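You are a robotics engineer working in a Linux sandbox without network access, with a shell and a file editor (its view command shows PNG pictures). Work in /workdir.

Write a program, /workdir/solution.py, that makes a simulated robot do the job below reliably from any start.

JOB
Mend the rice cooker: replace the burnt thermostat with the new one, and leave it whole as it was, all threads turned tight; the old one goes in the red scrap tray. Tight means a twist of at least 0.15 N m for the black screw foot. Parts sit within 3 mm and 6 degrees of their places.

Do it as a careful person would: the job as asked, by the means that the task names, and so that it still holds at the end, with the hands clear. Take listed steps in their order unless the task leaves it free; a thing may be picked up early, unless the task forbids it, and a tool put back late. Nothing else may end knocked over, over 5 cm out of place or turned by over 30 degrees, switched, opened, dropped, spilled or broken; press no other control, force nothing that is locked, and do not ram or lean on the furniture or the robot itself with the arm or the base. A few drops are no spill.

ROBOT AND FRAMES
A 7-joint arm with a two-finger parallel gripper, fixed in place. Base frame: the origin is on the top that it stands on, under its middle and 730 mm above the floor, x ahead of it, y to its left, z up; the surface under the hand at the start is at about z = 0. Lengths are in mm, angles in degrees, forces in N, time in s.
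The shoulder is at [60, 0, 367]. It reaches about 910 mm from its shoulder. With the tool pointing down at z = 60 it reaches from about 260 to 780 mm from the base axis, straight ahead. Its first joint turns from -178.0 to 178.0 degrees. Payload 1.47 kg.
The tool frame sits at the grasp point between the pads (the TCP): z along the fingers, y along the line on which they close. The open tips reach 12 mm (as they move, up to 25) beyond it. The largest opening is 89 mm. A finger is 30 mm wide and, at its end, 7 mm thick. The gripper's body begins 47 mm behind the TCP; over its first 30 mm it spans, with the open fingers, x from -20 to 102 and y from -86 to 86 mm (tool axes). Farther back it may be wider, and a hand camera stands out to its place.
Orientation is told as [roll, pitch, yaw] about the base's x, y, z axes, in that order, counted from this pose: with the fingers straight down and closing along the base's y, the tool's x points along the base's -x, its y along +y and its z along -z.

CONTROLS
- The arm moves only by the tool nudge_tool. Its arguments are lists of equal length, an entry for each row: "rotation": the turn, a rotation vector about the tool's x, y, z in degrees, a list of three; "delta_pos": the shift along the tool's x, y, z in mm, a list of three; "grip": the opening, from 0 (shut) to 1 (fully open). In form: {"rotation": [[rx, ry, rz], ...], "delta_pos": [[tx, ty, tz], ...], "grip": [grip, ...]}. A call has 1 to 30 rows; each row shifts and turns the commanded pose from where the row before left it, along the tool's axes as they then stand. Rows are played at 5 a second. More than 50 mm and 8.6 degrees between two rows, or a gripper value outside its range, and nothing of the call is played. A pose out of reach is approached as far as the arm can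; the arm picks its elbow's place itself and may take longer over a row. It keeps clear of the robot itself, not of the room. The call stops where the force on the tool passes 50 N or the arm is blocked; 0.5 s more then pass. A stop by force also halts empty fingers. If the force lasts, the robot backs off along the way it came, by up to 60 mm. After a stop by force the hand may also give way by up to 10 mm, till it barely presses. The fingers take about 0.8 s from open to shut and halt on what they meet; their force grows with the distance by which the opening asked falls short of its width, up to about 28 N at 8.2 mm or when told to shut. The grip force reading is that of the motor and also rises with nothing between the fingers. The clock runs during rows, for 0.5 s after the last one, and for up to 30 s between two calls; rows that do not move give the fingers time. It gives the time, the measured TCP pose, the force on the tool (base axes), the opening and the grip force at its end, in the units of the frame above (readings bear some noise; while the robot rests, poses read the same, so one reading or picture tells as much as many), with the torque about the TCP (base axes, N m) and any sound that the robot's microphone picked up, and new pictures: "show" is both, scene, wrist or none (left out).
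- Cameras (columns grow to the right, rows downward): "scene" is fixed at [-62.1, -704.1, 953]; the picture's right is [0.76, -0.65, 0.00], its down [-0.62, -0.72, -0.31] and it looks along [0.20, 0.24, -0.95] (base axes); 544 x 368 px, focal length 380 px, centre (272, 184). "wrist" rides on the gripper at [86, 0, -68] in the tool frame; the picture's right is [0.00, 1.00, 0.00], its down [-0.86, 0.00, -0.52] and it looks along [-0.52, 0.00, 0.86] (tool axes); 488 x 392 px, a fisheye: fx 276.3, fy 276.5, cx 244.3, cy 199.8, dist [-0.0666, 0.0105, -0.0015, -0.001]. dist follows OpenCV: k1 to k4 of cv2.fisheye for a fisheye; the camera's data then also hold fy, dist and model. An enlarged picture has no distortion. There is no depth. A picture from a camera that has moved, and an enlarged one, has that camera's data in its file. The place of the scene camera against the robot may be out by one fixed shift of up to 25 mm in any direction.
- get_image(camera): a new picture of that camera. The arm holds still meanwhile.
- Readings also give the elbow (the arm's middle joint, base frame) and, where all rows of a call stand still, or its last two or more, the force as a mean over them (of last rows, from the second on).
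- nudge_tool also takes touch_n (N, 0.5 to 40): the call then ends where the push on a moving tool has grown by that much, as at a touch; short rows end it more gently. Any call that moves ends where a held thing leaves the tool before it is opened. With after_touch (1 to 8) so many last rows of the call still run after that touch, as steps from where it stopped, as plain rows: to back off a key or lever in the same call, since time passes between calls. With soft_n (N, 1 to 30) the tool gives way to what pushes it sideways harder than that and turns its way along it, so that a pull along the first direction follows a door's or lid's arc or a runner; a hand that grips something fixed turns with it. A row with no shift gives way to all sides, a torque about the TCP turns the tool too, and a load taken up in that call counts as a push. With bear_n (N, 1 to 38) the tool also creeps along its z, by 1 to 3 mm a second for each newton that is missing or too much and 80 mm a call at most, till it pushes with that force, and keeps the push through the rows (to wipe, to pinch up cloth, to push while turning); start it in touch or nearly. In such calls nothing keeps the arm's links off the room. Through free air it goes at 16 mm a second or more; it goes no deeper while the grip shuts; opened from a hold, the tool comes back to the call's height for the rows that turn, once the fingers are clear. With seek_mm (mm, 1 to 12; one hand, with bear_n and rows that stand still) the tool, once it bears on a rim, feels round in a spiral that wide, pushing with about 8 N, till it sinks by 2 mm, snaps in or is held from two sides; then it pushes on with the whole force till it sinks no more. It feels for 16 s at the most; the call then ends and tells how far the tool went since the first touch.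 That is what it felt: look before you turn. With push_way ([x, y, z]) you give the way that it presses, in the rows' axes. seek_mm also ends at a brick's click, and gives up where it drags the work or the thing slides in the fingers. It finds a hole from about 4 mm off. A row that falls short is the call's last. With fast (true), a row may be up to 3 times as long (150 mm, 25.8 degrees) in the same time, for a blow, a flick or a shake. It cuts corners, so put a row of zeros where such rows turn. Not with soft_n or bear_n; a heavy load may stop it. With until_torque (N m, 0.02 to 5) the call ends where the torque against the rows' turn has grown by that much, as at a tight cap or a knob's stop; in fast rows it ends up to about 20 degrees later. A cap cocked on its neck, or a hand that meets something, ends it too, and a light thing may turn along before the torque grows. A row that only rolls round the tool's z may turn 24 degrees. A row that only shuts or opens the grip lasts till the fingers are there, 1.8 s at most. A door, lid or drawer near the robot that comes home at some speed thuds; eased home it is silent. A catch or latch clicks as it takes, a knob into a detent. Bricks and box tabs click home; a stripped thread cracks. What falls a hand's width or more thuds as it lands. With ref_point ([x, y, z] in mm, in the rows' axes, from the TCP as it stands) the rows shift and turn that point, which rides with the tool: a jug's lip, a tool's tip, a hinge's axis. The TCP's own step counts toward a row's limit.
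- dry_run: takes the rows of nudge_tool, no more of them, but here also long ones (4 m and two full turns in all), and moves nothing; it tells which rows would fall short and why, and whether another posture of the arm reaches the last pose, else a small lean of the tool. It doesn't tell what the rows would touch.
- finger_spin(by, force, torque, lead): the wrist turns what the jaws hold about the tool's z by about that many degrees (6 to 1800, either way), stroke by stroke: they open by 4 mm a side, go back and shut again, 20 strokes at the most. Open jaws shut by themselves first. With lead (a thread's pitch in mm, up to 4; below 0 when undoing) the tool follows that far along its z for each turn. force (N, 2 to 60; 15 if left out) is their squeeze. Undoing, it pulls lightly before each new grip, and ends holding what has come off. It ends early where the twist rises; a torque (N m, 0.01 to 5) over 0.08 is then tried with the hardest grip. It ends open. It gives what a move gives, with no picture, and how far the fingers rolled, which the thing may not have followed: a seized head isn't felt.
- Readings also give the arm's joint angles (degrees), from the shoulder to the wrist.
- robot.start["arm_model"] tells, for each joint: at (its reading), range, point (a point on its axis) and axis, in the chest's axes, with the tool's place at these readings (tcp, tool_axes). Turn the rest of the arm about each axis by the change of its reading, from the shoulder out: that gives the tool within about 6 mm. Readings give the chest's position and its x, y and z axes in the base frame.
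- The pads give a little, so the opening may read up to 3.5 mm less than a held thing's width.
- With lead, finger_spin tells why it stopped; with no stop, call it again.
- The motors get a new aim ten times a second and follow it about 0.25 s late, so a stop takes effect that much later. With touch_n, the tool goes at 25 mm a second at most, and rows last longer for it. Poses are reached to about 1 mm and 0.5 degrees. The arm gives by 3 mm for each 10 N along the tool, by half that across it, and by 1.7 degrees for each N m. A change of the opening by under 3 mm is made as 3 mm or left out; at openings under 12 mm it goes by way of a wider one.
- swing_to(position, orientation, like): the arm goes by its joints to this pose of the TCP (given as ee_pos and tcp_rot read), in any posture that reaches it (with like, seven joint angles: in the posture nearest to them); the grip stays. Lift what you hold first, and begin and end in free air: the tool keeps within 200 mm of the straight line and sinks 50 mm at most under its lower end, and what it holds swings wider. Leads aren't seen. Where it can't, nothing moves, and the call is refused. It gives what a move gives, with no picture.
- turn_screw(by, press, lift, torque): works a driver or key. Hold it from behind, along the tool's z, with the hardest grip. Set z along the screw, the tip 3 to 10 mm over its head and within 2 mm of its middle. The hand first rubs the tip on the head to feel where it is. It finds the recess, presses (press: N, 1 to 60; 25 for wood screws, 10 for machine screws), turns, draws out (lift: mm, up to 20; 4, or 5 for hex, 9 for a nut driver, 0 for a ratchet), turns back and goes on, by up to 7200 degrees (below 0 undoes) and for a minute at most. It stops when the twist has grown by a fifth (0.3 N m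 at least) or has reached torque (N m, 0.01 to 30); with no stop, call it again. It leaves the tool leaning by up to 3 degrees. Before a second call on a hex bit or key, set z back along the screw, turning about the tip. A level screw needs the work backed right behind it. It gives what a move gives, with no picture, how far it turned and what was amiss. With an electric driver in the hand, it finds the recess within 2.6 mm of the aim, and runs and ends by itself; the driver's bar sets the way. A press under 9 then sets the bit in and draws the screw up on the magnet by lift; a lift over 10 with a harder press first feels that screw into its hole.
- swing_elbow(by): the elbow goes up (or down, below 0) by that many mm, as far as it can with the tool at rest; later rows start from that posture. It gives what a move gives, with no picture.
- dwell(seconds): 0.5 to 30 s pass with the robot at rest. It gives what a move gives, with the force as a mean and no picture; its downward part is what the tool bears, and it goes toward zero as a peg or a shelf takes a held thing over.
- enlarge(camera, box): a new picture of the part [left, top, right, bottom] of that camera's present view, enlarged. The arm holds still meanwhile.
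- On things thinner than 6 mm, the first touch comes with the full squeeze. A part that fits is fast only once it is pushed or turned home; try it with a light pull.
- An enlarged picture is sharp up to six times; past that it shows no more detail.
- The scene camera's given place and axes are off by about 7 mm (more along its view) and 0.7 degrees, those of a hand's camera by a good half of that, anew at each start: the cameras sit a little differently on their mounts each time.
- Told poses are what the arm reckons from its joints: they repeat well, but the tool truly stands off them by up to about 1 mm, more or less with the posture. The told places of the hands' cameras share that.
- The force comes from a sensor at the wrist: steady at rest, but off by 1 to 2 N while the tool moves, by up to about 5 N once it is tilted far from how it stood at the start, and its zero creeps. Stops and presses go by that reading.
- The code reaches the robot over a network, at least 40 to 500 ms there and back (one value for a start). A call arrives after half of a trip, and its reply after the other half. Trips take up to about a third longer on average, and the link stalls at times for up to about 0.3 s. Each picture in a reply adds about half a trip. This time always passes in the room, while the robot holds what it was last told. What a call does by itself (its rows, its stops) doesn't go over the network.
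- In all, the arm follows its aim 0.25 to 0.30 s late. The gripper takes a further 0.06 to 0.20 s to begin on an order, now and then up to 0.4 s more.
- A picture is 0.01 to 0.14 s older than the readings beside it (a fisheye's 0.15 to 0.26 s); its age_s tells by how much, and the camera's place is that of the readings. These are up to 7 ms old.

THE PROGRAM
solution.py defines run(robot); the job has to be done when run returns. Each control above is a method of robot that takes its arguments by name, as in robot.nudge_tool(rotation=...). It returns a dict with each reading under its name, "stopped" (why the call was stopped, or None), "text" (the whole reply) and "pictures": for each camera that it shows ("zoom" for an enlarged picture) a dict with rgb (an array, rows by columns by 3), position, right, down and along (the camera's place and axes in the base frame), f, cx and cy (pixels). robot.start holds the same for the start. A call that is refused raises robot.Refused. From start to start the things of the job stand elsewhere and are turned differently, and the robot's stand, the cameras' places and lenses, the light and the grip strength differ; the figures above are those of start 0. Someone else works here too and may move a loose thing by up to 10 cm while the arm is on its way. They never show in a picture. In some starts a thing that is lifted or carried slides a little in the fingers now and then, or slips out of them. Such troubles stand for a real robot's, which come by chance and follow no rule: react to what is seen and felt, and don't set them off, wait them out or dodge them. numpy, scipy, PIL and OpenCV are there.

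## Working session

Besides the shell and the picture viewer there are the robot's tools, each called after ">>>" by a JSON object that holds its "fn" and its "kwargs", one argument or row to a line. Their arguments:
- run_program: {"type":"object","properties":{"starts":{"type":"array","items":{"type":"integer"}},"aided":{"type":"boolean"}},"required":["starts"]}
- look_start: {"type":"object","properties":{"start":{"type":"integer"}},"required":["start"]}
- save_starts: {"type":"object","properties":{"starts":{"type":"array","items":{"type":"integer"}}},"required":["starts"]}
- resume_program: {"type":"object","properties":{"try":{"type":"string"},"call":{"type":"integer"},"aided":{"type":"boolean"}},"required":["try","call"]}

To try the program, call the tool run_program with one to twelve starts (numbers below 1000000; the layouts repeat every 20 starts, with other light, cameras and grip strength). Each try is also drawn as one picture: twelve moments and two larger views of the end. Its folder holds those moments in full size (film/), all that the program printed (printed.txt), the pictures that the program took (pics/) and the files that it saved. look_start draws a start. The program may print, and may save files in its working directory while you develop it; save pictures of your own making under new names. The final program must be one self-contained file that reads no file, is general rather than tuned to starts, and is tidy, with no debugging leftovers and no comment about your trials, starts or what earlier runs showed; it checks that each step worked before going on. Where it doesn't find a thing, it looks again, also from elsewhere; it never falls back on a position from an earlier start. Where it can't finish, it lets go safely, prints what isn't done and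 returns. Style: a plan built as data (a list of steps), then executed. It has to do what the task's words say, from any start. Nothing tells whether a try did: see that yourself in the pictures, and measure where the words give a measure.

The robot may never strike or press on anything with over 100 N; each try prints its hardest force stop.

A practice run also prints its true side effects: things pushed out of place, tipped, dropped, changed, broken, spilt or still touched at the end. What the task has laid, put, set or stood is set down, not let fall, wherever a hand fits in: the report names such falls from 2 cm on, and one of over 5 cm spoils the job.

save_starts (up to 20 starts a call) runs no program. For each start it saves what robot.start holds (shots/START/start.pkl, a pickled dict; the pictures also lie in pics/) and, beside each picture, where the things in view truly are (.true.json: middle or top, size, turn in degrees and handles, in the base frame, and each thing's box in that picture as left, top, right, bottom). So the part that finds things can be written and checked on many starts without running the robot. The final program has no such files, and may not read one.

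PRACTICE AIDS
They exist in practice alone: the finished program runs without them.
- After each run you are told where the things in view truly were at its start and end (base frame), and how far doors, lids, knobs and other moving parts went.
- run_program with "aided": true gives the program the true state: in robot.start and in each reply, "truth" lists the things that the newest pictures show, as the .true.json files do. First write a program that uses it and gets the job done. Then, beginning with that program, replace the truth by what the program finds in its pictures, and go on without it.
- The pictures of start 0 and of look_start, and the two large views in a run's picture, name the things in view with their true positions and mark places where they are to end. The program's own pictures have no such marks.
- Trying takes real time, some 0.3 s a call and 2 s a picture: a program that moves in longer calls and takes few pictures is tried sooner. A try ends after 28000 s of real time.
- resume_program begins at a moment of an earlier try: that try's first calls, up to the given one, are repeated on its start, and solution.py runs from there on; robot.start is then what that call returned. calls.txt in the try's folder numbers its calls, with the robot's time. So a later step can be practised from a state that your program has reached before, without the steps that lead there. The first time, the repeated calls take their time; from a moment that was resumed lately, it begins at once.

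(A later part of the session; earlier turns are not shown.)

```bash
cd /workdir && wc -l src/* && cat src/00_head.py src/10_view.py src/20_fit.py
```

```text
   65 src/00_head.py
  145 src/10_view.py
  199 src/20_fit.py
  137 src/25_shapes.py
  249 src/30_arm.py
   48 src/40_bench.py
  698 src/50_job.py
 1541 total
"""Replaces the burnt thermostat of an upturned rice cooker. Lengths are in mm, angles in degrees, forces in N.

The hand camera is first calibrated on the vent slots of the base shell. Every part is then found by fitting its
edges to a fresh picture, set down by touch, and looked at again before the next step of PLAN begins.
"""
import itertools
import math
from collections import namedtuple
from dataclasses import dataclass, replace

import cv2
import numpy as np
from scipy import ndimage
from scipy.optimize import least_squares
from scipy.spatial.transform import Rotation

PLAN = [
    ("survey", "bench"),
    ("take_off", "foot 1"),
    ("take_off", "foot 2"),
    ("take_off", "foot 3"),
    ("take_off", "shell"),
    ("take_off", "bridge"),
    ("take_off", "spring"),
    ("scrap", "burnt thermostat"),
    ("put_in", "new thermostat"),
    ("put_in", "spring"),
    ("clip_on", "bridge"),
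    ("put_in", "shell"),
    ("screw_on", "foot 1"),
    ("screw_on", "foot 2"),
    ("screw_on", "foot 3"),
    ("scrap", "burnt thermostat"),
]
ATTEMPTS = 7

# The robot.
SHOULDER = np.array([60.0, 0.0, 367.0])
ARM_LENGTH = 632.0      # shoulder to wrist, short of a full stretch
WRIST_OFFSET = 76.0     # from the wrist's bend to the tool's axis
WRIST_TO_TCP = 247.0
NEAREST = 215.0         # least distance of the TCP from the first joint's axis
STAND_HALF_WIDTH = 170.0
ROLL_RANGE = 155.0
STROKE_END = 143.0      # wrist roll at either end of a screwing stroke
FULL_OPENING = 88.7
FISHEYE_RADIUS = 262
MOUNT_PLAY = np.array([4, 4, 4, 0.5, 0.5, 0.5])
STIFFNESS = 3.3         # N for each mm that the arm gives along the tool
TRAVEL_HEIGHT = 180.0
SURVEY_HEIGHT = 330.0
BACKWARD_TILT = -30.0   # as far as the hand can lean at the table with its camera beneath

# The cooker, upside down in its cradle, and the tray.
THERMOSTAT_SEAT = 64.0
SPRING_SEAT = 86.0
BRIDGE_SEAT = 99.0
SHELL_SEAT = 89.0
FOOT_SEAT = 112.0
STUD_CIRCLE = 60.0
CLEAR_OF_COOKER = 150.0
THREAD_PITCH = 1.0
SEATING_PLAY = 1.8
TIGHT = 0.27            # N m
TRAY_FLOOR = 4.0
# ---------------------------------------------------------------- geometry


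def turn(axis, degrees):
    return Rotation.from_euler(axis, degrees, degrees=True).as_matrix()


def heading(degrees):
    return np.array([math.cos(math.radians(degrees)), math.sin(math.radians(degrees)), 0.0])


def wrap(angle, period=360.0):
    return (angle + period / 2) % period - period / 2


def at(xy, z):
    return np.array([xy[0], xy[1], z], float)


def apart(a, b):
    return math.hypot(a[0] - b[0], a[1] - b[1])


def sample(image, uv):
    """Bilinear look-up at an array of pixel places."""
    flat = np.clip(uv.reshape(-1, 2), -1e4, 1e4).astype(np.float32)
    count = len(flat)
    flat = np.concatenate([flat, np.zeros((-count % 1024, 2), np.float32)]).reshape(-1, 1024, 2)
    out = cv2.remap(image, flat, None, cv2.INTER_LINEAR, borderMode=cv2.BORDER_REPLICATE)
    return out.reshape(flat.shape[0] * 1024, -1)[:count].reshape(uv.shape[:-1] + image.shape[2:])


class Lens:
    """A camera at one place: maps base-frame points to pixels."""

    def __init__(self, data, size, mount=None):
        self.told_place = np.array(data["position"], float)
        self.told_axes = np.array([data["right"], data["down"], data["along"]], float).T
        self.focal = np.array([data["f"], data.get("fy", data["f"])])
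        self.centre = np.array([data["cx"], data["cy"]]) - 0.5
        self.dist = data.get("dist") if data.get("model") == "fisheye" else None
        self.size = np.array(size)
        self.remount(np.zeros(6) if mount is None else mount)

    def remount(self, mount):
        """Corrects the told pose by a shift (mm) and a turn (degrees) in the camera's axes."""
        self.place = self.told_place + self.told_axes @ mount[:3]
        self.axes = self.told_axes @ Rotation.from_rotvec(mount[3:], degrees=True).as_matrix()

    def project(self, points):
        q = (points - self.place) @ self.axes
        if self.dist is None:
            scale = 1 / np.maximum(q[..., 2], 1e-3)
        else:
            off = np.maximum(np.hypot(q[..., 0], q[..., 1]), 1e-9)
            angle = np.minimum(np.arctan2(off, q[..., 2]), 1.5)
            scale = angle * np.polyval([*self.dist[::-1], 1], angle ** 2) / off
        return q[..., :2] * scale[..., None] * self.focal + self.centre

    def inside(self, uv, rim=2):
        ok = np.all((uv > rim) & (uv < self.size - 1 - rim), axis=-1)
        if self.dist is not None:
            ok &= np.linalg.norm(uv - self.centre, axis=-1) < FISHEYE_RADIUS
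        return ok

    def pixels_per_mm(self, point):
        return self.focal[0] / np.linalg.norm(point - self.place)


class View(Lens):
    """A picture with its camera; `blind` is where the hand covers it."""

    def __init__(self, picture, mount=None, hand=()):
        self.rgb = np.asarray(picture["rgb"], np.float32)[..., :3]
        super().__init__(picture, self.rgb.shape[1::-1], mount)
        self.blind = np.zeros(self.rgb.shape[:2], np.uint8)
        for corners in hand:
            outline = cv2.convexHull(np.clip(self.project(corners), -4000, 4000).astype(np.int32))
            cv2.fillConvexPoly(self.blind, outline, 255)
        self.smooth = cv2.GaussianBlur(self.rgb, (0, 0), 1.0)
        self.tone = np.sqrt(self.smooth + 4)
        self.grain = 3 * float(np.median(np.sqrt((np.diff(self.tone, axis=1) ** 2).mean(-1)))) + 0.01

    def slack(self, point):
        """How many pixels an edge may lie off its shape."""
        return max(0.8, 0.3 * self.pixels_per_mm(point))

    def sees(self, uv):
        return self.inside(uv) & (sample(self.blind, uv) == 0)

    def flatten(self, grid):
        """The colours of a grid of base-frame points, and which of them are in sight."""
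        uv = self.project(grid)
        return sample(self.smooth, uv), self.sees(uv)


def plane(centre, half, step, z):
    """A level grid of points, indexed [x, y]."""
    line = np.arange(-half, half + step / 2, step)
    x, y = np.meshgrid(centre[0] + line, centre[1] + line, indexing="ij")
    return np.dstack([x, y, np.full_like(x, z, float)])


def peaks(score, count, spacing):
    """Indices of the highest well-separated local maxima."""
    top = score == ndimage.maximum_filter(score, size=2 * int(spacing) + 1)
    found = np.argwhere(top & (score > 0))
    return [tuple(i) for i in found[np.argsort(-score[tuple(found.T)])[:count]]]


def cooker_guesses(view):
    """Places where a picture shows a pale disc with three dark feet: (match, place, yaw), best first."""
    step = 4.0
    grid = plane((0, 0), 900, step, FOOT_SEAT + 8)
    colour, seen = view.flatten(grid)
    grey = np.where(seen, np.sqrt(colour[..., :2].mean(-1)), 8).astype(np.float32)
    patch = plane((0, 0), 84, step, 0)
    disc = (np.linalg.norm(patch, axis=-1) < 82).astype(np.float32)
    count = disc.sum()
    mean = cv2.filter2D(grey, -1, disc) / count
    spread = np.sqrt(np.maximum(cv2.filter2D(grey * grey, -1, disc) / count - mean ** 2, 0)) + 0.3
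    matches = []
    for yaw in range(0, 120, 6):
        feet = np.min([np.linalg.norm(patch - STUD_CIRCLE * heading(yaw + k), axis=-1) for k in (0, 120, 240)], 0)
        mask = np.clip((feet - 14) / step + 0.5, 0, 1)
        mask = (mask - mask[disc > 0].mean()) / mask[disc > 0].std() * disc
        matches.append(cv2.filter2D(grey, -1, mask.astype(np.float32)) / count / spread)
    best = np.max(matches, 0) * seen * (mean > np.percentile(grey[seen], 40))
    return [(best[i], grid[i][:2], 6.0 * np.argmax([m[i] for m in matches])) for i in peaks(best, 3, 20)]


def bare_table(view):
    """The pixels that show bare table: the largest plain stretch, and others like it."""
    level = np.log(cv2.GaussianBlur(view.rgb, (0, 0), 1.3) + 12)
    slope = np.sqrt(sum(np.gradient(level, axis=axis) ** 2 for axis in (0, 1)).mean(-1))
    pixels = np.dstack(np.indices(slope.shape)[::-1]).astype(float)
    plain = (slope < 0.016) & view.inside(pixels) & (view.blind == 0) & (view.smooth.mean(-1) > 35)
    plain = cv2.morphologyEx(plain.astype(np.uint8), cv2.MORPH_OPEN, np.ones((5, 5), np.uint8))
    count, labels, stats, _ = cv2.connectedComponentsWithStats(plain, connectivity=4)
    if count < 2:
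        return plain
    large = [k for k in 1 + np.argsort(-stats[1:, cv2.CC_STAT_AREA]) if stats[k, cv2.CC_STAT_AREA] > 2500]
    tones = [np.median(level[labels == k], axis=0) for k in large]
    alike = [k for k, tone in zip(large, tones) if np.ptp(tone - tones[0]) < 0.06 and (tone - tones[0]).mean() > -0.5]
    return cv2.dilate(np.isin(labels, alike).astype(np.uint8), np.ones((3, 3), np.uint8))


# ---------------------------------------------------------------- fitting shapes to pictures


class Pose:
    """A place with axes."""

    def __init__(self, place, axes=np.eye(3)):
        self.place, self.axes = np.array(place, float), axes

    def __matmul__(self, other):
        return Pose(self.carry(other.place), self.axes @ other.axes)

    def carry(self, points):
        return self.place + np.asarray(points, float) @ self.axes.T

    def inverse(self):
        return Pose(-self.place @ self.axes, self.axes.T)

    def moved(self, by):
        return Pose(self.place + by, self.axes)

    @property
    def yaw(self):
        return math.degrees(math.atan2(self.axes[1, 0], self.axes[0, 0]))

    @property
    def lean(self):
        return math.degrees(math.acos(min(1.0, self.axes[2, 2])))


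def upright(xy, z, yaw=0.0):
    return Pose(at(xy, z), turn("z", yaw))


def ring(radius, z, sign=0, centre=(0, 0), count=40):
    """Edge rows (point, direction, sign); sign 1 says that the inside is the darker."""
    angle = np.arange(count) * 2 * math.pi / count
    cos, sin, one = np.cos(angle), np.sin(angle), np.ones(count)
    return np.column_stack([centre[0] + radius * cos, centre[1] + radius * sin, z * one, -sin, cos, 0 * one, sign * one])


def line(start, end, sign=0, spacing=3.0):
    start, end = np.array(start, float), np.array(end, float)
    length = np.linalg.norm(end - start)
    count = max(1, round(length / spacing))
    return np.array([[*(start + (k + 0.5) / count * (end - start)), *(end - start) / length, sign] for k in range(count)])


def oblong(x0, x1, y0, y1, z, sign=0, yaw=0.0, spacing=3.0):
    points = np.array([[x0, y0, z], [x1, y0, z], [x1, y1, z], [x0, y1, z]]) @ turn("z", yaw).T
    return np.vstack([line(points[k - 1], points[k], sign, spacing) for k in range(4)])


class Shape:
    """A part's edges, with the upright drums (x, y, radius, low, high) and boxes that can hide them."""

    def __init__(self, edges, drums=(), boxes=(), flanks=(), frame=Pose((0, 0, 0))):
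        self.edges, self.drums, self.boxes, self.flanks, self.frame = np.vstack(edges), drums, boxes, flanks, frame

    def tipped(self, degrees, x, z):
        """The same shape tipped toward +x, with the middle of its underside there."""
        return Shape([self.edges], self.drums, self.boxes, self.flanks, Pose((x, 0, z), turn("y", degrees)))

    def seen_from(self, eye):
        rows, eye = [self.edges], self.frame.inverse().carry(eye)
        for radius, low, high, sign in self.flanks:
            if math.hypot(*eye[:2]) > 1.5 * radius:
                toward = math.degrees(math.atan2(eye[1], eye[0]))
                aside = math.degrees(math.acos(radius / math.hypot(*eye[:2])))
                left, right = radius * heading(toward - aside), radius * heading(toward + aside)
                rows += [line(at(left, high), at(left, low), sign), line(at(right, low), at(right, high), sign)]
        rows = np.vstack(rows)
        ray = eye - rows[:, :3]
        ray /= np.linalg.norm(ray, axis=1, keepdims=True)
        probe = rows[:, None, :3] + ray[:, None] * np.geomspace(1, 40, 14)[:, None]
        hidden = np.zeros(probe.shape[:2], bool)
        for x, y, radius, low, high in self.drums:
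            hidden |= (np.hypot(probe[..., 0] - x, probe[..., 1] - y) < radius) & (low < probe[..., 2]) & (probe[..., 2] < high)
        for low, high in self.boxes:
            hidden |= np.all((probe > low) & (probe < high), axis=-1)
        rows = rows[~hidden.any(1)]
        return np.column_stack([self.frame.carry(rows[:, :3]), rows[:, 3:6] @ self.frame.axes.T, rows[:, 6]])


def trace(rows, pose, view):
    """Where edges fall in a picture, and their normals there (toward the brighter side)."""
    uv = view.project(pose.carry(rows[:, :3]))
    along = view.project(pose.carry(rows[:, :3] + 0.1 * rows[:, 3:6])) - uv
    along /= np.linalg.norm(along, axis=1, keepdims=True) + 1e-9
    return uv, np.column_stack([-along[:, 1], along[:, 0]])


def nearest_edges(shape, pose, view, reach):
    """Matches the shape's edges with the picture's, up to `reach` mm away."""
    rows = shape.seen_from(pose.inverse().carry(view.place))
    uv, normal = trace(rows, pose, view)
    span = max(2.5, reach * view.pixels_per_mm(pose.place))
    offsets = np.arange(-math.ceil(span) - 1, math.ceil(span) + 1.1, 0.5)
    across = uv[:, None] + offsets[:, None] * normal[:, None]
    keep = view.sees(across).all(1)
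    rows, uv, normal, across = rows[keep], uv[keep], normal[keep], across[keep]
    if not len(rows):
        return rows[:, :3], uv, normal, np.zeros(0)
    side = 1.5 * normal[:, None, ::-1] * [1, -1]
    profile = sum(sample(view.tone, across + k * side) for k in (-1, 0, 1)) / 3
    slope = profile[:, 2:] - profile[:, :-2]
    steep = np.sqrt((slope ** 2).mean(-1)) * (rows[:, 6:7] * slope.sum(-1) >= 0)
    crest = (steep[:, 1:-1] >= steep[:, :-2]) & (steep[:, 1:-1] > steep[:, 2:])
    merit = crest * np.sqrt(steep[:, 1:-1]) * np.exp(-(offsets[2:-2] / span) ** 2)
    best, each = merit.argmax(1), np.arange(len(rows))
    before, top, after = (steep[each, best + k] for k in range(3))
    offset = offsets[best + 2] + np.clip(0.25 * (after - before) / (2 * top - before - after + 1e-6), -0.5, 0.5)
    weight = crest[each, best] * top ** 2 / (top ** 2 + view.grain ** 2)
    return rows[:, :3], uv + offset[:, None] * normal, normal, weight


def fit(shape, pose, views, freedom, reaches=(3, 2, 1, 0.6), frame=np.eye(3), mount=None):
    """Refines a pose; `freedom` is the likely error of its shift and turn along the frame's axes.

    Returns the pose and the share of its edges that the pictures bear out. A `mount` is refined along, in place.
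    """
    freedom = np.concatenate([freedom, np.zeros(6) if mount is None else MOUNT_PLAY])
    free, first_mount = freedom > 0, None if mount is None else mount.copy()

    def apply(x):
        change = np.zeros(12)
        change[free] = x * freedom[free]
        if mount is not None:
            mount[:] = first_mount + change[6:]
            for view in views:
                view.remount(mount)
        turned = Rotation.from_rotvec(frame @ change[3:6], degrees=True).as_matrix()
        return Pose(pose.place + frame @ change[:3], turned @ pose.axes)

    def gaps(x):
        trial = apply(x)
        return np.concatenate([((view.project(trial.carry(points)) - found) * normal).sum(1) / view.slack(trial.place)
                               for view, (points, found, normal, _) in zip(views, matches)])

    x = np.zeros(free.sum())
    for reach in reaches:
        matches = [nearest_edges(shape, apply(x), view, reach) for view in views]
        weights = np.concatenate([match[3] for match in matches])
        if len(weights) < 12:
            return pose, 0.0
        for width in (3 * reach, 2 * reach, 1.5 * reach, 1.5 * reach):
            gap = gaps(x)
            slopes = np.column_stack([(gaps(x + step) - gap) / 0.01 for step in 0.01 * np.eye(len(x))])
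            trust = 0.5 * weights / (1 + (gap / max(1.0, width)) ** 2) ** 2
            x -= np.linalg.solve(slopes.T @ (trust[:, None] * slopes) + np.eye(len(x)), slopes.T @ (trust * gap) + x)
    share = float(np.mean(weights * (np.abs(gaps(x)) < 1.3)))
    return apply(x), share


def search(shape, view, grid, yaws, likely=1.0):
    """The three upright poses on a level grid at which the picture's edges run most like the shape's."""
    step = grid[1, 0, 0] - grid[0, 0, 0]
    allowed = view.inside(view.project(grid), -60) & (likely > 0)
    if not allowed.any():
        return []
    blur = max(1.0, 0.55 * step * view.pixels_per_mm(grid[allowed].mean(0)))
    down, right = np.gradient(cv2.GaussianBlur(np.sqrt(view.rgb + 4), (0, 0), blur) * blur, axis=(0, 1))
    xx, yy, xy = (right * right).mean(-1), (down * down).mean(-1), (right * down).mean(-1)
    field = np.dstack([xx - yy, 2 * xy]) / (xx + yy + 0.012)[..., None] * (view.blind == 0)[..., None]
    field = np.pad(field[1:-1, 1:-1], ((1, 1), (1, 1), (0, 0))).astype(np.float32)
    scores = np.zeros((len(yaws),) + grid.shape[:2])
    side = max(1, round(70 / step))
    for i, j in itertools.product(range(0, grid.shape[0], side), range(0, grid.shape[1], side)):
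        tile = slice(i, i + side), slice(j, j + side)
        places = grid[tile][allowed[tile]]
        for score, yaw in zip(scores, yaws if len(places) else ()):
            pose = Pose(places.mean(0), turn("z", yaw))
            rows = shape.seen_from(pose.inverse().carry(view.place))
            rows = rows[::math.ceil(len(rows) / 110)]
            nx, ny = trace(rows, pose, view)[1].T
            found = sample(field, view.project(places[:, None] + rows[:, :3] @ pose.axes.T))
            score[tile][allowed[tile]] = (found[..., 0] * (nx * nx - ny * ny) + found[..., 1] * 2 * nx * ny).mean(1)
    return [Pose(grid[i], turn("z", yaws[scores[:, i[0], i[1]].argmax()])) for i in peaks(scores.max(0) * likely, 3, 2)]


def calibrate(shape, poses, views):
    """The hand camera's mount and a thing's one pose, from the poses that it seemed to have in several views."""
    points = shape.edges[::9, :3]
    seemed = [view.project(pose.carry(points)) for pose, view in zip(poses, views)]

    def gaps(x):
        for view in views:
            view.remount(x[:6])
        places = upright(x[6:8], SHELL_SEAT, x[8]).carry(points)
        return np.concatenate([(view.project(places) - uv).ravel() for view, uv in zip(views, seemed)]
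                              + [3 * x[:6] / MOUNT_PLAY])

    x = least_squares(gaps, [0] * 6 + [*poses[0].place[:2], poses[0].yaw], loss="soft_l1").x
    gaps(x)
    mount = x[:6].copy()
    pose, share = fit(shape, upright(x[6:8], SHELL_SEAT, x[8]), views, SLIDING, (2, 1, 0.6, 0.6), mount=mount)
    return mount, pose, share
```

```bash
cd /workdir && cat src/25_shapes.py src/30_arm.py
```

```text
# ---------------------------------------------------------------- the parts

SLIDING = np.array([3, 3, 0, 0, 0, 4])
LOOSE = np.array([1.5, 1.5, 3, 3, 3, 3])
IN_FINGERS = np.array([0.6, 0.6, 2, 0.7, 1.5, 2])

CRADLE = [(0, 0, 88, 112), (0, 0, 75, 131), (-76, 0, 34, 80)] + [(x, y, 21, 30) for x in (-72, 72) for y in (-69, 69)]
STUDS = [STUD_CIRCLE * heading(k)[:2] for k in (0, 120, 240)]
SLOTS = [oblong(34, 48, -1, 1, 23, 1, yaw, spacing=4.5) for yaw in range(0, 360, 15)]
KNOB = (0, 0, 20.5, 23, 37)
FEET = [(x, y, 13.2, 22, 39) for x, y in STUDS]
VENTS = Shape(SLOTS, drums=[KNOB] + [(x, y, 15.5, 22, 48) for x, y in STUDS])
CLOSED_SHELL = Shape(SLOTS + [ring(13.4, z, 1, stud, 24) for stud in STUDS for z in (23.3, 38.8)], drums=[KNOB] + FEET)
OPEN_COOKER = Shape([ring(86.1, -1, count=60), ring(83, -1, count=60)] + [ring(7, 20.2, 0, stud, 20) for stud in STUDS],
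                    drums=[(x, y, 3, 20, 33) for x, y in STUDS])


@dataclass(frozen=True, eq=False)
class Kind:
    """A sort of part in one way of resting. Its frame is level and lies under its middle, on what bears it."""
    shape: Shape
    radius: float
    height: float
    period: float = 0           # the turn after which it looks the same; 0 for a round one
    redness: tuple = (-9, 9)    # bounds on how much redder than the table it is ...
    patches: tuple = ((0, 0, 0),)   # ... at these points
    width: float = 0            # across the fingers
    opening: float = 0
    grip_height: float = 0      # of the TCP
    entry: float = 0            # how far over its seat it first meets the cooker
    stop: float = 0             # how far over its seat it comes to rest before it is turned or pressed home
    window: float = 180         # how far from the bridge's line the hand may face inside the cooker
    share: float = 0.5          # of its edges that a picture has to bear out
    righting: float = 0         # if it is overturned: the hand's tilt at which it is let go to tip it up ...
    handle: float = 0           # ... and how far from its middle it is gripped for that


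FOOT = Kind(Shape([ring(13.4, 0.4, 1), ring(13.4, 15.8), ring(10.5, 19)],
                  drums=[(0, 0, 13.2, 0, 15.8), (0, 0, 10.3, 0, 19)], flanks=[(13.4, 0, 16, 1)]),
            radius=14, height=19, width=27.5, opening=38, grip_height=27.5, entry=11, stop=6, share=0.6)
SHELL = Kind(Shape(SLOTS + [ring(3.75, 23, 0, stud, 20) for stud in STUDS], drums=[KNOB]),
             radius=87, height=37, period=120, width=39.5, opening=56, grip_height=49, entry=13)
BRIDGE = Kind(Shape([oblong(-46, 46, -9, 9, 2), ring(3, 2, 0, (36, 0), 12), ring(3, 2, 0, (-36, 0), 12),
                     line((-32, -9, 9), (32, -9, 9)), line((-32, 9, 9), (32, 9, 9))],
                    boxes=[((-32, -9, 0), (32, -7, 9)), ((-32, 7, 0), (32, 9, 9))]),
              radius=47, height=9, period=180, patches=((-20, 0, 2), (0, 0, 2), (20, 0, 2)),
              redness=(0.3, 9), width=18.2, opening=32, grip_height=26, entry=8, stop=1)
SPRING = Kind(Shape([ring(11.6, 0.5), ring(11.8, 10.6), ring(10.4, 10.9)],
                    drums=[(0, 0, 11.4, 0, 10.2)], flanks=[(11.8, 1, 10.5, 0)]),
              radius=12.5, height=12, width=25, opening=38, grip_height=26.5, entry=6, window=21)
TABS = [oblong(15.5, 19, -2.5, 2.5, 22, 0, yaw, spacing=1.7) for yaw in range(0, 360, 90)]
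THERMOSTAT = Kind(Shape([ring(20, 20.8), ring(19, 22), ring(9, 22, count=24), ring(7.5, 27, count=24)] + TABS,
                        drums=[(0, 0, 19.8, 0, 20.8), (0, 0, 8.8, 22, 25.5)], flanks=[(20, 6, 21, 0)]),
                  radius=20, height=27, period=90, patches=tuple(at(13 * heading(k), 22) for k in range(0, 360, 30)),
                  redness=(-9, 0.2), width=39.8, opening=51, grip_height=34, entry=7, window=21)
BURNT_THERMOSTAT = replace(THERMOSTAT, redness=(0.2, 9))
TRAY = Kind(Shape([line(a, b) for x, y, z in ((55, 42.5, 24), (55, 42.5, 1)) for a, b in
                   (((-45, -y, z), (45, -y, z)), ((-45, y, z), (45, y, z)),
                    ((-x, -32, z), (-x, 32, z)), ((x, -32, z), (x, 32, z)))],
                  boxes=[((-54.5, -42, 0), (54.5, 42, 23.5))]),
            radius=66, height=25, period=180, redness=(0.45, 9),
            patches=tuple((x, y, 20) for x in (-45, 0, 45) for y in (-32, 32)), share=0.4)


def lying(kind, shape, middle):
    """A round part on its side, with its top toward +x; `middle` is the height of its widest stretch."""
    return replace(kind, shape=shape.tipped(90, -middle, kind.width / 2), radius=math.hypot(kind.radius, middle),
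                   height=kind.width, period=360, redness=(-9, 9), share=0.62, righting=55)


def inverted(kind, shape, **changes):
    changes = {"period": 0, "righting": 55, **changes}
    return replace(kind, shape=shape.tipped(180, 0, kind.height), redness=(-9, 9), share=0.62, **changes)


FALLEN_FOOT = Shape([ring(13.4, 0), ring(13.4, 15.8), ring(10.5, 19), ring(4.2, 0, -1, count=24)],
                    drums=FOOT.shape.drums, flanks=FOOT.shape.flanks)
FALLEN_THERMOSTAT = Shape([ring(18.8, 0), ring(20, 1.2), ring(20, 20.8), ring(9, 22, count=24), ring(7.5, 27, count=24)],
                          drums=[(0, 0, 18.6, 0, 22), (0, 0, 19.8, 1.2, 20.8), (0, 0, 7.3, 22, 27)],
                          flanks=[(20, 1, 21, 0)])
FALLEN_BRIDGE = Shape([oblong(-46, 46, -9, 9, 0), ring(3, 0, 0, (36, 0), 12), ring(3, 0, 0, (-36, 0), 12),
                       line((-32, -9, 9), (32, -9, 9)), line((-32, 9, 9), (32, 9, 9))],
                      boxes=[((-46, -8.9, 0), (46, 8.9, 9))])
OVERTURNED = {
    FOOT: [lying(FOOT, FALLEN_FOOT, 8), inverted(FOOT, FALLEN_FOOT)],
    SPRING: [lying(SPRING, SPRING.shape, 6)],
    BRIDGE: [inverted(BRIDGE, FALLEN_BRIDGE, period=180, righting=78, handle=24)],
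    THERMOSTAT: [lying(THERMOSTAT, FALLEN_THERMOSTAT, 11), inverted(THERMOSTAT, FALLEN_THERMOSTAT)]}
OVERTURNED[BURNT_THERMOSTAT] = OVERTURNED[THERMOSTAT]


class Part:
    """A thing, how and where it was last seen, and where it sits in the cooker's frame."""

    def __init__(self, kind, seat=None):
        self.sort, self.kind, self.seat = kind, kind, seat
        self.pose = None

    @property
    def on_bench(self):
        return self.pose is not None and self.pose.place[2] < 30

    def columns(self):
        """Upright columns (x, y, radius, top) that cover it."""
        if self.kind is TRAY:
            rows = [(x, y, 2, 25) for x, y in oblong(-53.5, 53.5, -41, 41, 0, spacing=5)[:, :2]]
        elif self.sort is BRIDGE:
            rows = [(x, 0, 10, 9) for x in range(-40, 41, 10)]
        elif self.kind is SHELL:
            rows = [(0, 0, 87, 23), (0, 0, 20, 37)]
        else:
            rows = [(0, 0, self.kind.radius, self.kind.height)]
        return [(*self.pose.carry([x, y, 0])[:2], radius, self.pose.place[2] + top) for x, y, radius, top in rows]


def hole_contrast(pose, view):
    """How much darker than their surroundings a picture is where a loose shell's three holes should be."""
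    tones = [sample(view.tone, view.project(pose.carry([at(stud, 23), *ring(6.5, 23, 0, stud, 8)[:, :3]]))).mean(-1)
             for stud in STUDS]
    return sum(max(0, tone[1:].min() - tone[0]) for tone in tones)


def best_fit(kind, guess, spread, view):
    """The level pose near the guess that a picture best bears out, and the share of edges that it does."""
    def refine(start):
        return fit(kind.shape, start, [view], SLIDING * [1, 1, 1, 1, 1, kind.period > 0], (2, 1, 0.6))

    step = math.degrees(2.5 / min(kind.radius, 50))
    yaws = guess.yaw + np.arange(0, kind.period or step, step)
    starts = search(kind.shape, view, plane(guess.place, spread, 1.5, guess.place[2]), yaws)
    pose, share = max(map(refine, starts), key=lambda result: result[1], default=(guess, 0))
    if kind is SHELL:
        phases = [pose @ upright((0, 0), 0, yaw) for yaw in range(0, 120, 15)]
        pose, share = refine(max(phases, key=lambda phase: hole_contrast(phase, view)))
    return upright(pose.place, pose.place[2], guess.yaw + wrap(pose.yaw - guess.yaw, kind.period or 1)), share


# ---------------------------------------------------------------- the arm


class Trouble(Exception):
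    """A step went wrong in a way that another attempt may mend."""


Stance = namedtuple("Stance", "place face tilt", defaults=[0.0])


def attitude(face, tilt=0.0):
    """Tool axes with the camera side toward `face` and the fingers leaning `tilt` that way."""
    return turn("z", face) @ turn("y", -tilt) @ np.diag([1.0, -1.0, -1.0])


def face_and_tilt(axes):
    return math.degrees(math.atan2(axes[0, 1], -axes[1, 1])), math.degrees(math.asin(axes[2, 0]))


def tool_pose(reading):
    axes = Rotation.from_euler("xyz", reading["tcp_rot"], degrees=True).as_matrix()
    return Pose(reading["ee_pos"], axes @ attitude(180))


def bearing(point):
    return math.degrees(math.atan2(point[1] - SHOULDER[1], point[0] - SHOULDER[0]))


def wrist_roll(stance):
    return wrap(bearing(stance.place) - stance.face)


def fingertip(opening):
    """How far the tips reach past the TCP; the finger links swing them forward as they shut."""
    return math.sqrt(55.0 ** 2 - (opening / 2 - 8.9) ** 2) - 30.0


def reachable(stance):
    """Whether the arm gets there with some stretch and some wrist roll to spare."""
    along = attitude(stance.face, stance.tilt)[:, 2]
    to_shoulder = SHOULDER - (stance.place - WRIST_TO_TCP * along)
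    ahead = to_shoulder @ along
    aside = np.linalg.norm(to_shoulder - ahead * along) - WRIST_OFFSET
    return (math.hypot(ahead, aside) < ARM_LENGTH and apart(stance.place, SHOULDER) > NEAREST
            and abs(wrist_roll(stance)) < ROLL_RANGE)


def hand_boxes(opening):
    """The fingers, their links and the gripper's body as boxes (low, high) in the tool frame."""
    inner, tip = opening / 2 - 0.8, fingertip(opening)
    side = [([-16.5, inner, tip - 16], [16.5, inner + 9.5, tip + 1]),
            ([-16.5, inner, tip - 42], [16.5, inner + 16, tip - 12]),
            ([-19, inner, tip - 62], [19, inner + 34, tip - 36]),
            ([-20, inner - 20, -75], [20, inner + 42, tip - 56])]
    mirrored = [([low[0], -high[1], low[2]], [high[0], -low[1], high[2]]) for low, high in side]
    return side + mirrored + [([-25, -56, -100], [33, 56, -47])]


def hand_points(opening, wrist=False):
    """Points on the underside of everything from the fingertips up to the flange, or on up the wrist."""
    camera, socket = ([33, -20, -100], [104, 20, -47]), ([-72, -22, -150], [-42, 22, -77])
    boxes = hand_boxes(opening) + [camera, socket, ([-42, -52, -200], [42, 52, -77])]
    boxes += [([-60, -y, -320], [60, y, z]) for y, z in ((50, -140), (90, -200), (110, -260), (90, -320)) if wrist]
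    return np.array([(x, y, high[2]) for low, high in boxes
                     for x in np.linspace(low[0], high[0], 4) for y in np.linspace(low[1], high[1], 4)])


def corners(low, high):
    return np.array(list(itertools.product(*zip(low, high))), float)


class Arm:
    """Moves the tool between base-frame poses and watches what it holds."""

    def __init__(self, robot):
        self.robot = robot
        self.now = robot.start
        self.aim = self.tool
        self.opening = FULL_OPENING
        self.held = None
        self.heard = ""
        self.mount = np.zeros(6)

    @property
    def tool(self):
        return tool_pose(self.now)

    @property
    def stance(self):
        return Stance(self.aim.place, *face_and_tilt(self.aim.axes))

    @property
    def roll(self):
        return self.now["joint angles"][6]

    @property
    def push(self):
        """The upward force on the tool."""
        return self.now.get("mean force", self.now["ft_force"])[2]

    def grips(self, width):
        return self.now["gripper_force"] > 6 and -4.5 < self.now["grip_width"] - width < 2.5

    def play(self, poses, **options):
        """Runs through the poses, a row each. Returns why it ended early, or None."""
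        for first in range(0, len(poses), 30):
            chunk = poses[first:first + 30]
            rows = [before.inverse() @ after for before, after in zip([self.aim] + chunk, chunk)]
            self.now = self.robot.nudge_tool(
                rotation=[Rotation.from_matrix(row.axes).as_rotvec(degrees=True).round(5).tolist() for row in rows],
                delta_pos=[row.place.round(5).tolist() for row in rows],
                grip=[min(1.0, self.opening / FULL_OPENING)] * len(rows), **options)
            self.heard += " ".join(text for text in self.now["text"].splitlines() if text.startswith("heard"))
            ended = self.now["stopped"] or ("out of reach" if "out of reach" in self.now["text"] else None)
            self.aim = self.tool if ended else chunk[-1]
            if self.held and not self.grips(self.held):
                width, self.held = self.held, None
                self.rest(4)
                if not self.grips(width):
                    raise Trouble("it slipped out of the fingers")
                self.held = width
            if ended:
                return ended
        return None

    def rest(self, rows=2):
        self.play([self.aim] * rows)

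    def path(self, goal, pace):
        """Poses along the straight way there, bent round the robot's own column."""
        start = self.stance
        level = bearing(start.place) - self.roll
        face0 = level + wrap(start.face - level)
        swing = bearing(start.place) + wrap(bearing(goal.place) - bearing(start.place))
        face1 = swing + wrap(goal.face - swing)
        askew = Rotation.from_matrix(attitude(face0, start.tilt).T @ self.aim.axes).as_rotvec()
        fine = np.linspace(start.place, goal.place, 61)
        out = fine[:, :2] - SHOULDER[:2]
        radius = np.linalg.norm(out, axis=1)
        least = min(NEAREST + 40, radius[0], radius[-1])
        fine[:, :2] = SHOULDER[:2] + out * (np.maximum(radius, least) / radius)[:, None]
        run = np.concatenate([[0], np.cumsum(np.linalg.norm(np.diff(fine, axis=0), axis=1) + 1e-9)])
        swept = math.hypot(face1 - face0, goal.tilt - start.tilt) + math.degrees(np.linalg.norm(askew))
        rows = max(1, math.ceil(run[-1] / pace), math.ceil(swept / 8))
        return [Pose([np.interp(k * run[-1], run, fine[:, i]) for i in range(3)],
                     attitude(face0 + k * (face1 - face0), start.tilt + k * (goal.tilt - start.tilt))
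                     @ Rotation.from_rotvec(askew * (1 - k)).as_matrix()) for k in np.arange(1, rows + 1) / rows]

    def go(self, goal, pace=40.0, wait=0):
        """A move through free air."""
        poses = self.path(goal, pace)
        ended = self.play(poses + poses[-1:] * wait)
        if ended:
            raise Trouble(f"the arm didn't get there ({ended})")
        if np.linalg.norm(self.tool.place - self.aim.place) > 1.8:
            self.aim = Pose(self.tool.place, self.aim.axes)

    def settle(self, goal):
        """Comes down to a stance. The joints stick, so a miss is made up for by coming in the same way again."""
        end = Pose(goal.place, attitude(goal.face, goal.tilt))
        run_up = np.array([0, 0, 7]) + 2.5 * heading(bearing(goal.place) + 90)
        for _ in range(3):
            poses = self.path(goal._replace(place=goal.place + run_up), 25.0)
            if self.play(poses + [end.moved(k * run_up) for k in (1, 0.5, 0, 0)]):
                raise Trouble("the hand met something")
            miss = end.inverse() @ self.tool
            skew = Rotation.from_matrix(miss.axes).magnitude()
            if np.hypot(*miss.place[:2]) < 0.5 and abs(miss.place[2]) < 1 and skew < 0.009:
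                break
            self.aim = self.tool

    def rise(self, z):
        if self.aim.place[2] < z - 1:
            self.go(self.stance._replace(place=at(self.aim.place, z)))

    def travel(self, goal, height=TRAVEL_HEIGHT):
        """Up, across and down."""
        height = max(height, goal.place[2])
        self.rise(height)
        if height > goal.place[2]:
            self.go(goal._replace(place=at(goal.place, height)))
        self.go(goal, wait=2)

    def shift(self, by, pace=40.0, wait=0, **options):
        rows = max(1, math.ceil(np.linalg.norm(by) / pace))
        poses = [self.aim.moved(np.array(by) * k / rows) for k in range(1, rows + 1)]
        return self.play(poses + poses[-1:] * wait, **options)

    def lower(self, z, pace=1.5):
        """Sinks toward that height; tells whether it came to stand on something before."""
        touched = math.inf
        while self.aim.place[2] > z + 0.2:
            if not self.shift([0, 0, z - self.aim.place[2]], pace, touch_n=3.0):
                return False
            if touched - self.tool.place[2] < 0.5:
                break
            touched, pace = self.tool.place[2], 1.5
        return touched < math.inf

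    def seek(self):
        """Feels round for the hole that the held part stands beside."""
        if not self.play([self.aim] * 2, bear_n=6, seek_mm=3.5):
            self.aim = self.tool.moved([0, 0, -self.push / STIFFNESS])
            self.unload()

    def unload(self):
        """Takes the push off the tool where it stands."""
        self.shift([0, 0, self.tool.place[2] - self.aim.place[2]])

    def spin(self, degrees, sink=0.0, pace=23.9, **options):
        """Rolls about the fingers' axis; positive is clockwise seen from above."""
        rows = max(1, math.ceil(abs(degrees) / pace))
        return self.play([Pose(self.aim.place - [0, 0, sink * k], self.aim.axes @ turn("z", degrees * k))
                          for k in np.arange(1, rows + 1) / rows], **options)

    def jaws(self, opening):
        self.held, self.opening = None, opening
        self.rest(1)

    def clasp(self, width):
        """Shuts the fingers on a part of that width."""
        self.jaws(max(0.0, width - 12))
        if not self.grips(width):
            self.rest(3)
        if not self.grips(width):
            raise Trouble("the fingers didn't close on it")
        self.held = width

    def wrist_lens(self):
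        data = self.robot.start["pictures"]["wrist"]
        since = self.tool @ tool_pose(self.robot.start).inverse()
        moved = {key: since.axes @ data[key] for key in ("right", "down", "along")}
        return Lens({**data, **moved, "position": since.carry(data["position"])}, data["rgb"].shape[1::-1], self.mount)

    def view(self, picture):
        return View(picture, self.mount, [self.tool.carry(corners(*box)) for box in hand_boxes(self.now["grip_width"])])

    def look(self):
        return self.view(self.robot.get_image(camera="wrist")["pictures"]["wrist"])

    def look_at(self, point, radius):
        """An enlarged picture of what lies within that radius of the point."""
        lens = self.wrist_lens()
        half = float(np.clip(radius * lens.pixels_per_mm(point), 42, 170))
        middle = np.clip(lens.project(point), half, lens.size - half)
        box = [int(v) for v in (*(middle - half), *(middle + half))]
        return self.view(self.robot.enlarge(camera="wrist", box=box)["pictures"]["zoom"])
```

```bash
cd /workdir && cat src/40_bench.py
```

```text
# ---------------------------------------------------------------- the bench


class Bench:
    """A map of the bare table, and the columns that stand on it."""
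    STEP, HALF = 5.0, 1100.0

    def __init__(self):
        self.grid = plane((0, 0), self.HALF, self.STEP, 0)
        self.bare = np.zeros(self.grid.shape[:2], bool)
        self.depth = np.zeros(self.bare.shape)
        self.tint = 0.0

    def add(self, view):
        table, uv = bare_table(view), view.project(self.grid)
        if table.any():
            self.tint = redness(np.median(view.smooth[table > 0], axis=0))
        near = np.linalg.norm(self.grid - view.place, axis=-1) < 2 * view.place[2]
        self.open_up(near & view.sees(uv) & (sample(table, uv) > 0))

    def know(self, xy, radius):
        """Takes a known thing off the map; its columns stand for it from now on."""
        self.open_up(np.linalg.norm(self.grid - at(xy, 0), axis=-1) < radius)

    def open_up(self, cells):
        self.bare |= cells
        bare = ndimage.binary_closing(self.bare) & (np.abs(self.grid).max(-1) > STAND_HALF_WIDTH)
        self.depth = self.STEP * (ndimage.distance_transform_edt(bare) - ndimage.distance_transform_edt(~bare))

    def room(self, points):
        """The distance from anything unknown; below zero inside it."""
        cells = (np.asarray(points)[..., :2] + self.HALF) / self.STEP
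        return ndimage.map_coordinates(self.depth, np.moveaxis(cells, -1, 0), order=1, mode="nearest")


def redness(colour):
    return np.log((colour[..., 0] + 3) / (colour[..., 2] + 3))


def gap_to(points, columns):
    """The distance of each point from the nearest of the columns."""
    x, y, radius, top = np.array(columns).T
    aside = np.hypot(points[..., None, 0] - x, points[..., None, 1] - y) - radius
    above = points[..., None, 2] - top
    outside = np.hypot(np.maximum(aside, 0), np.maximum(above, 0))
    return (outside + np.minimum(np.maximum(aside, above), 0)).min(-1)
```

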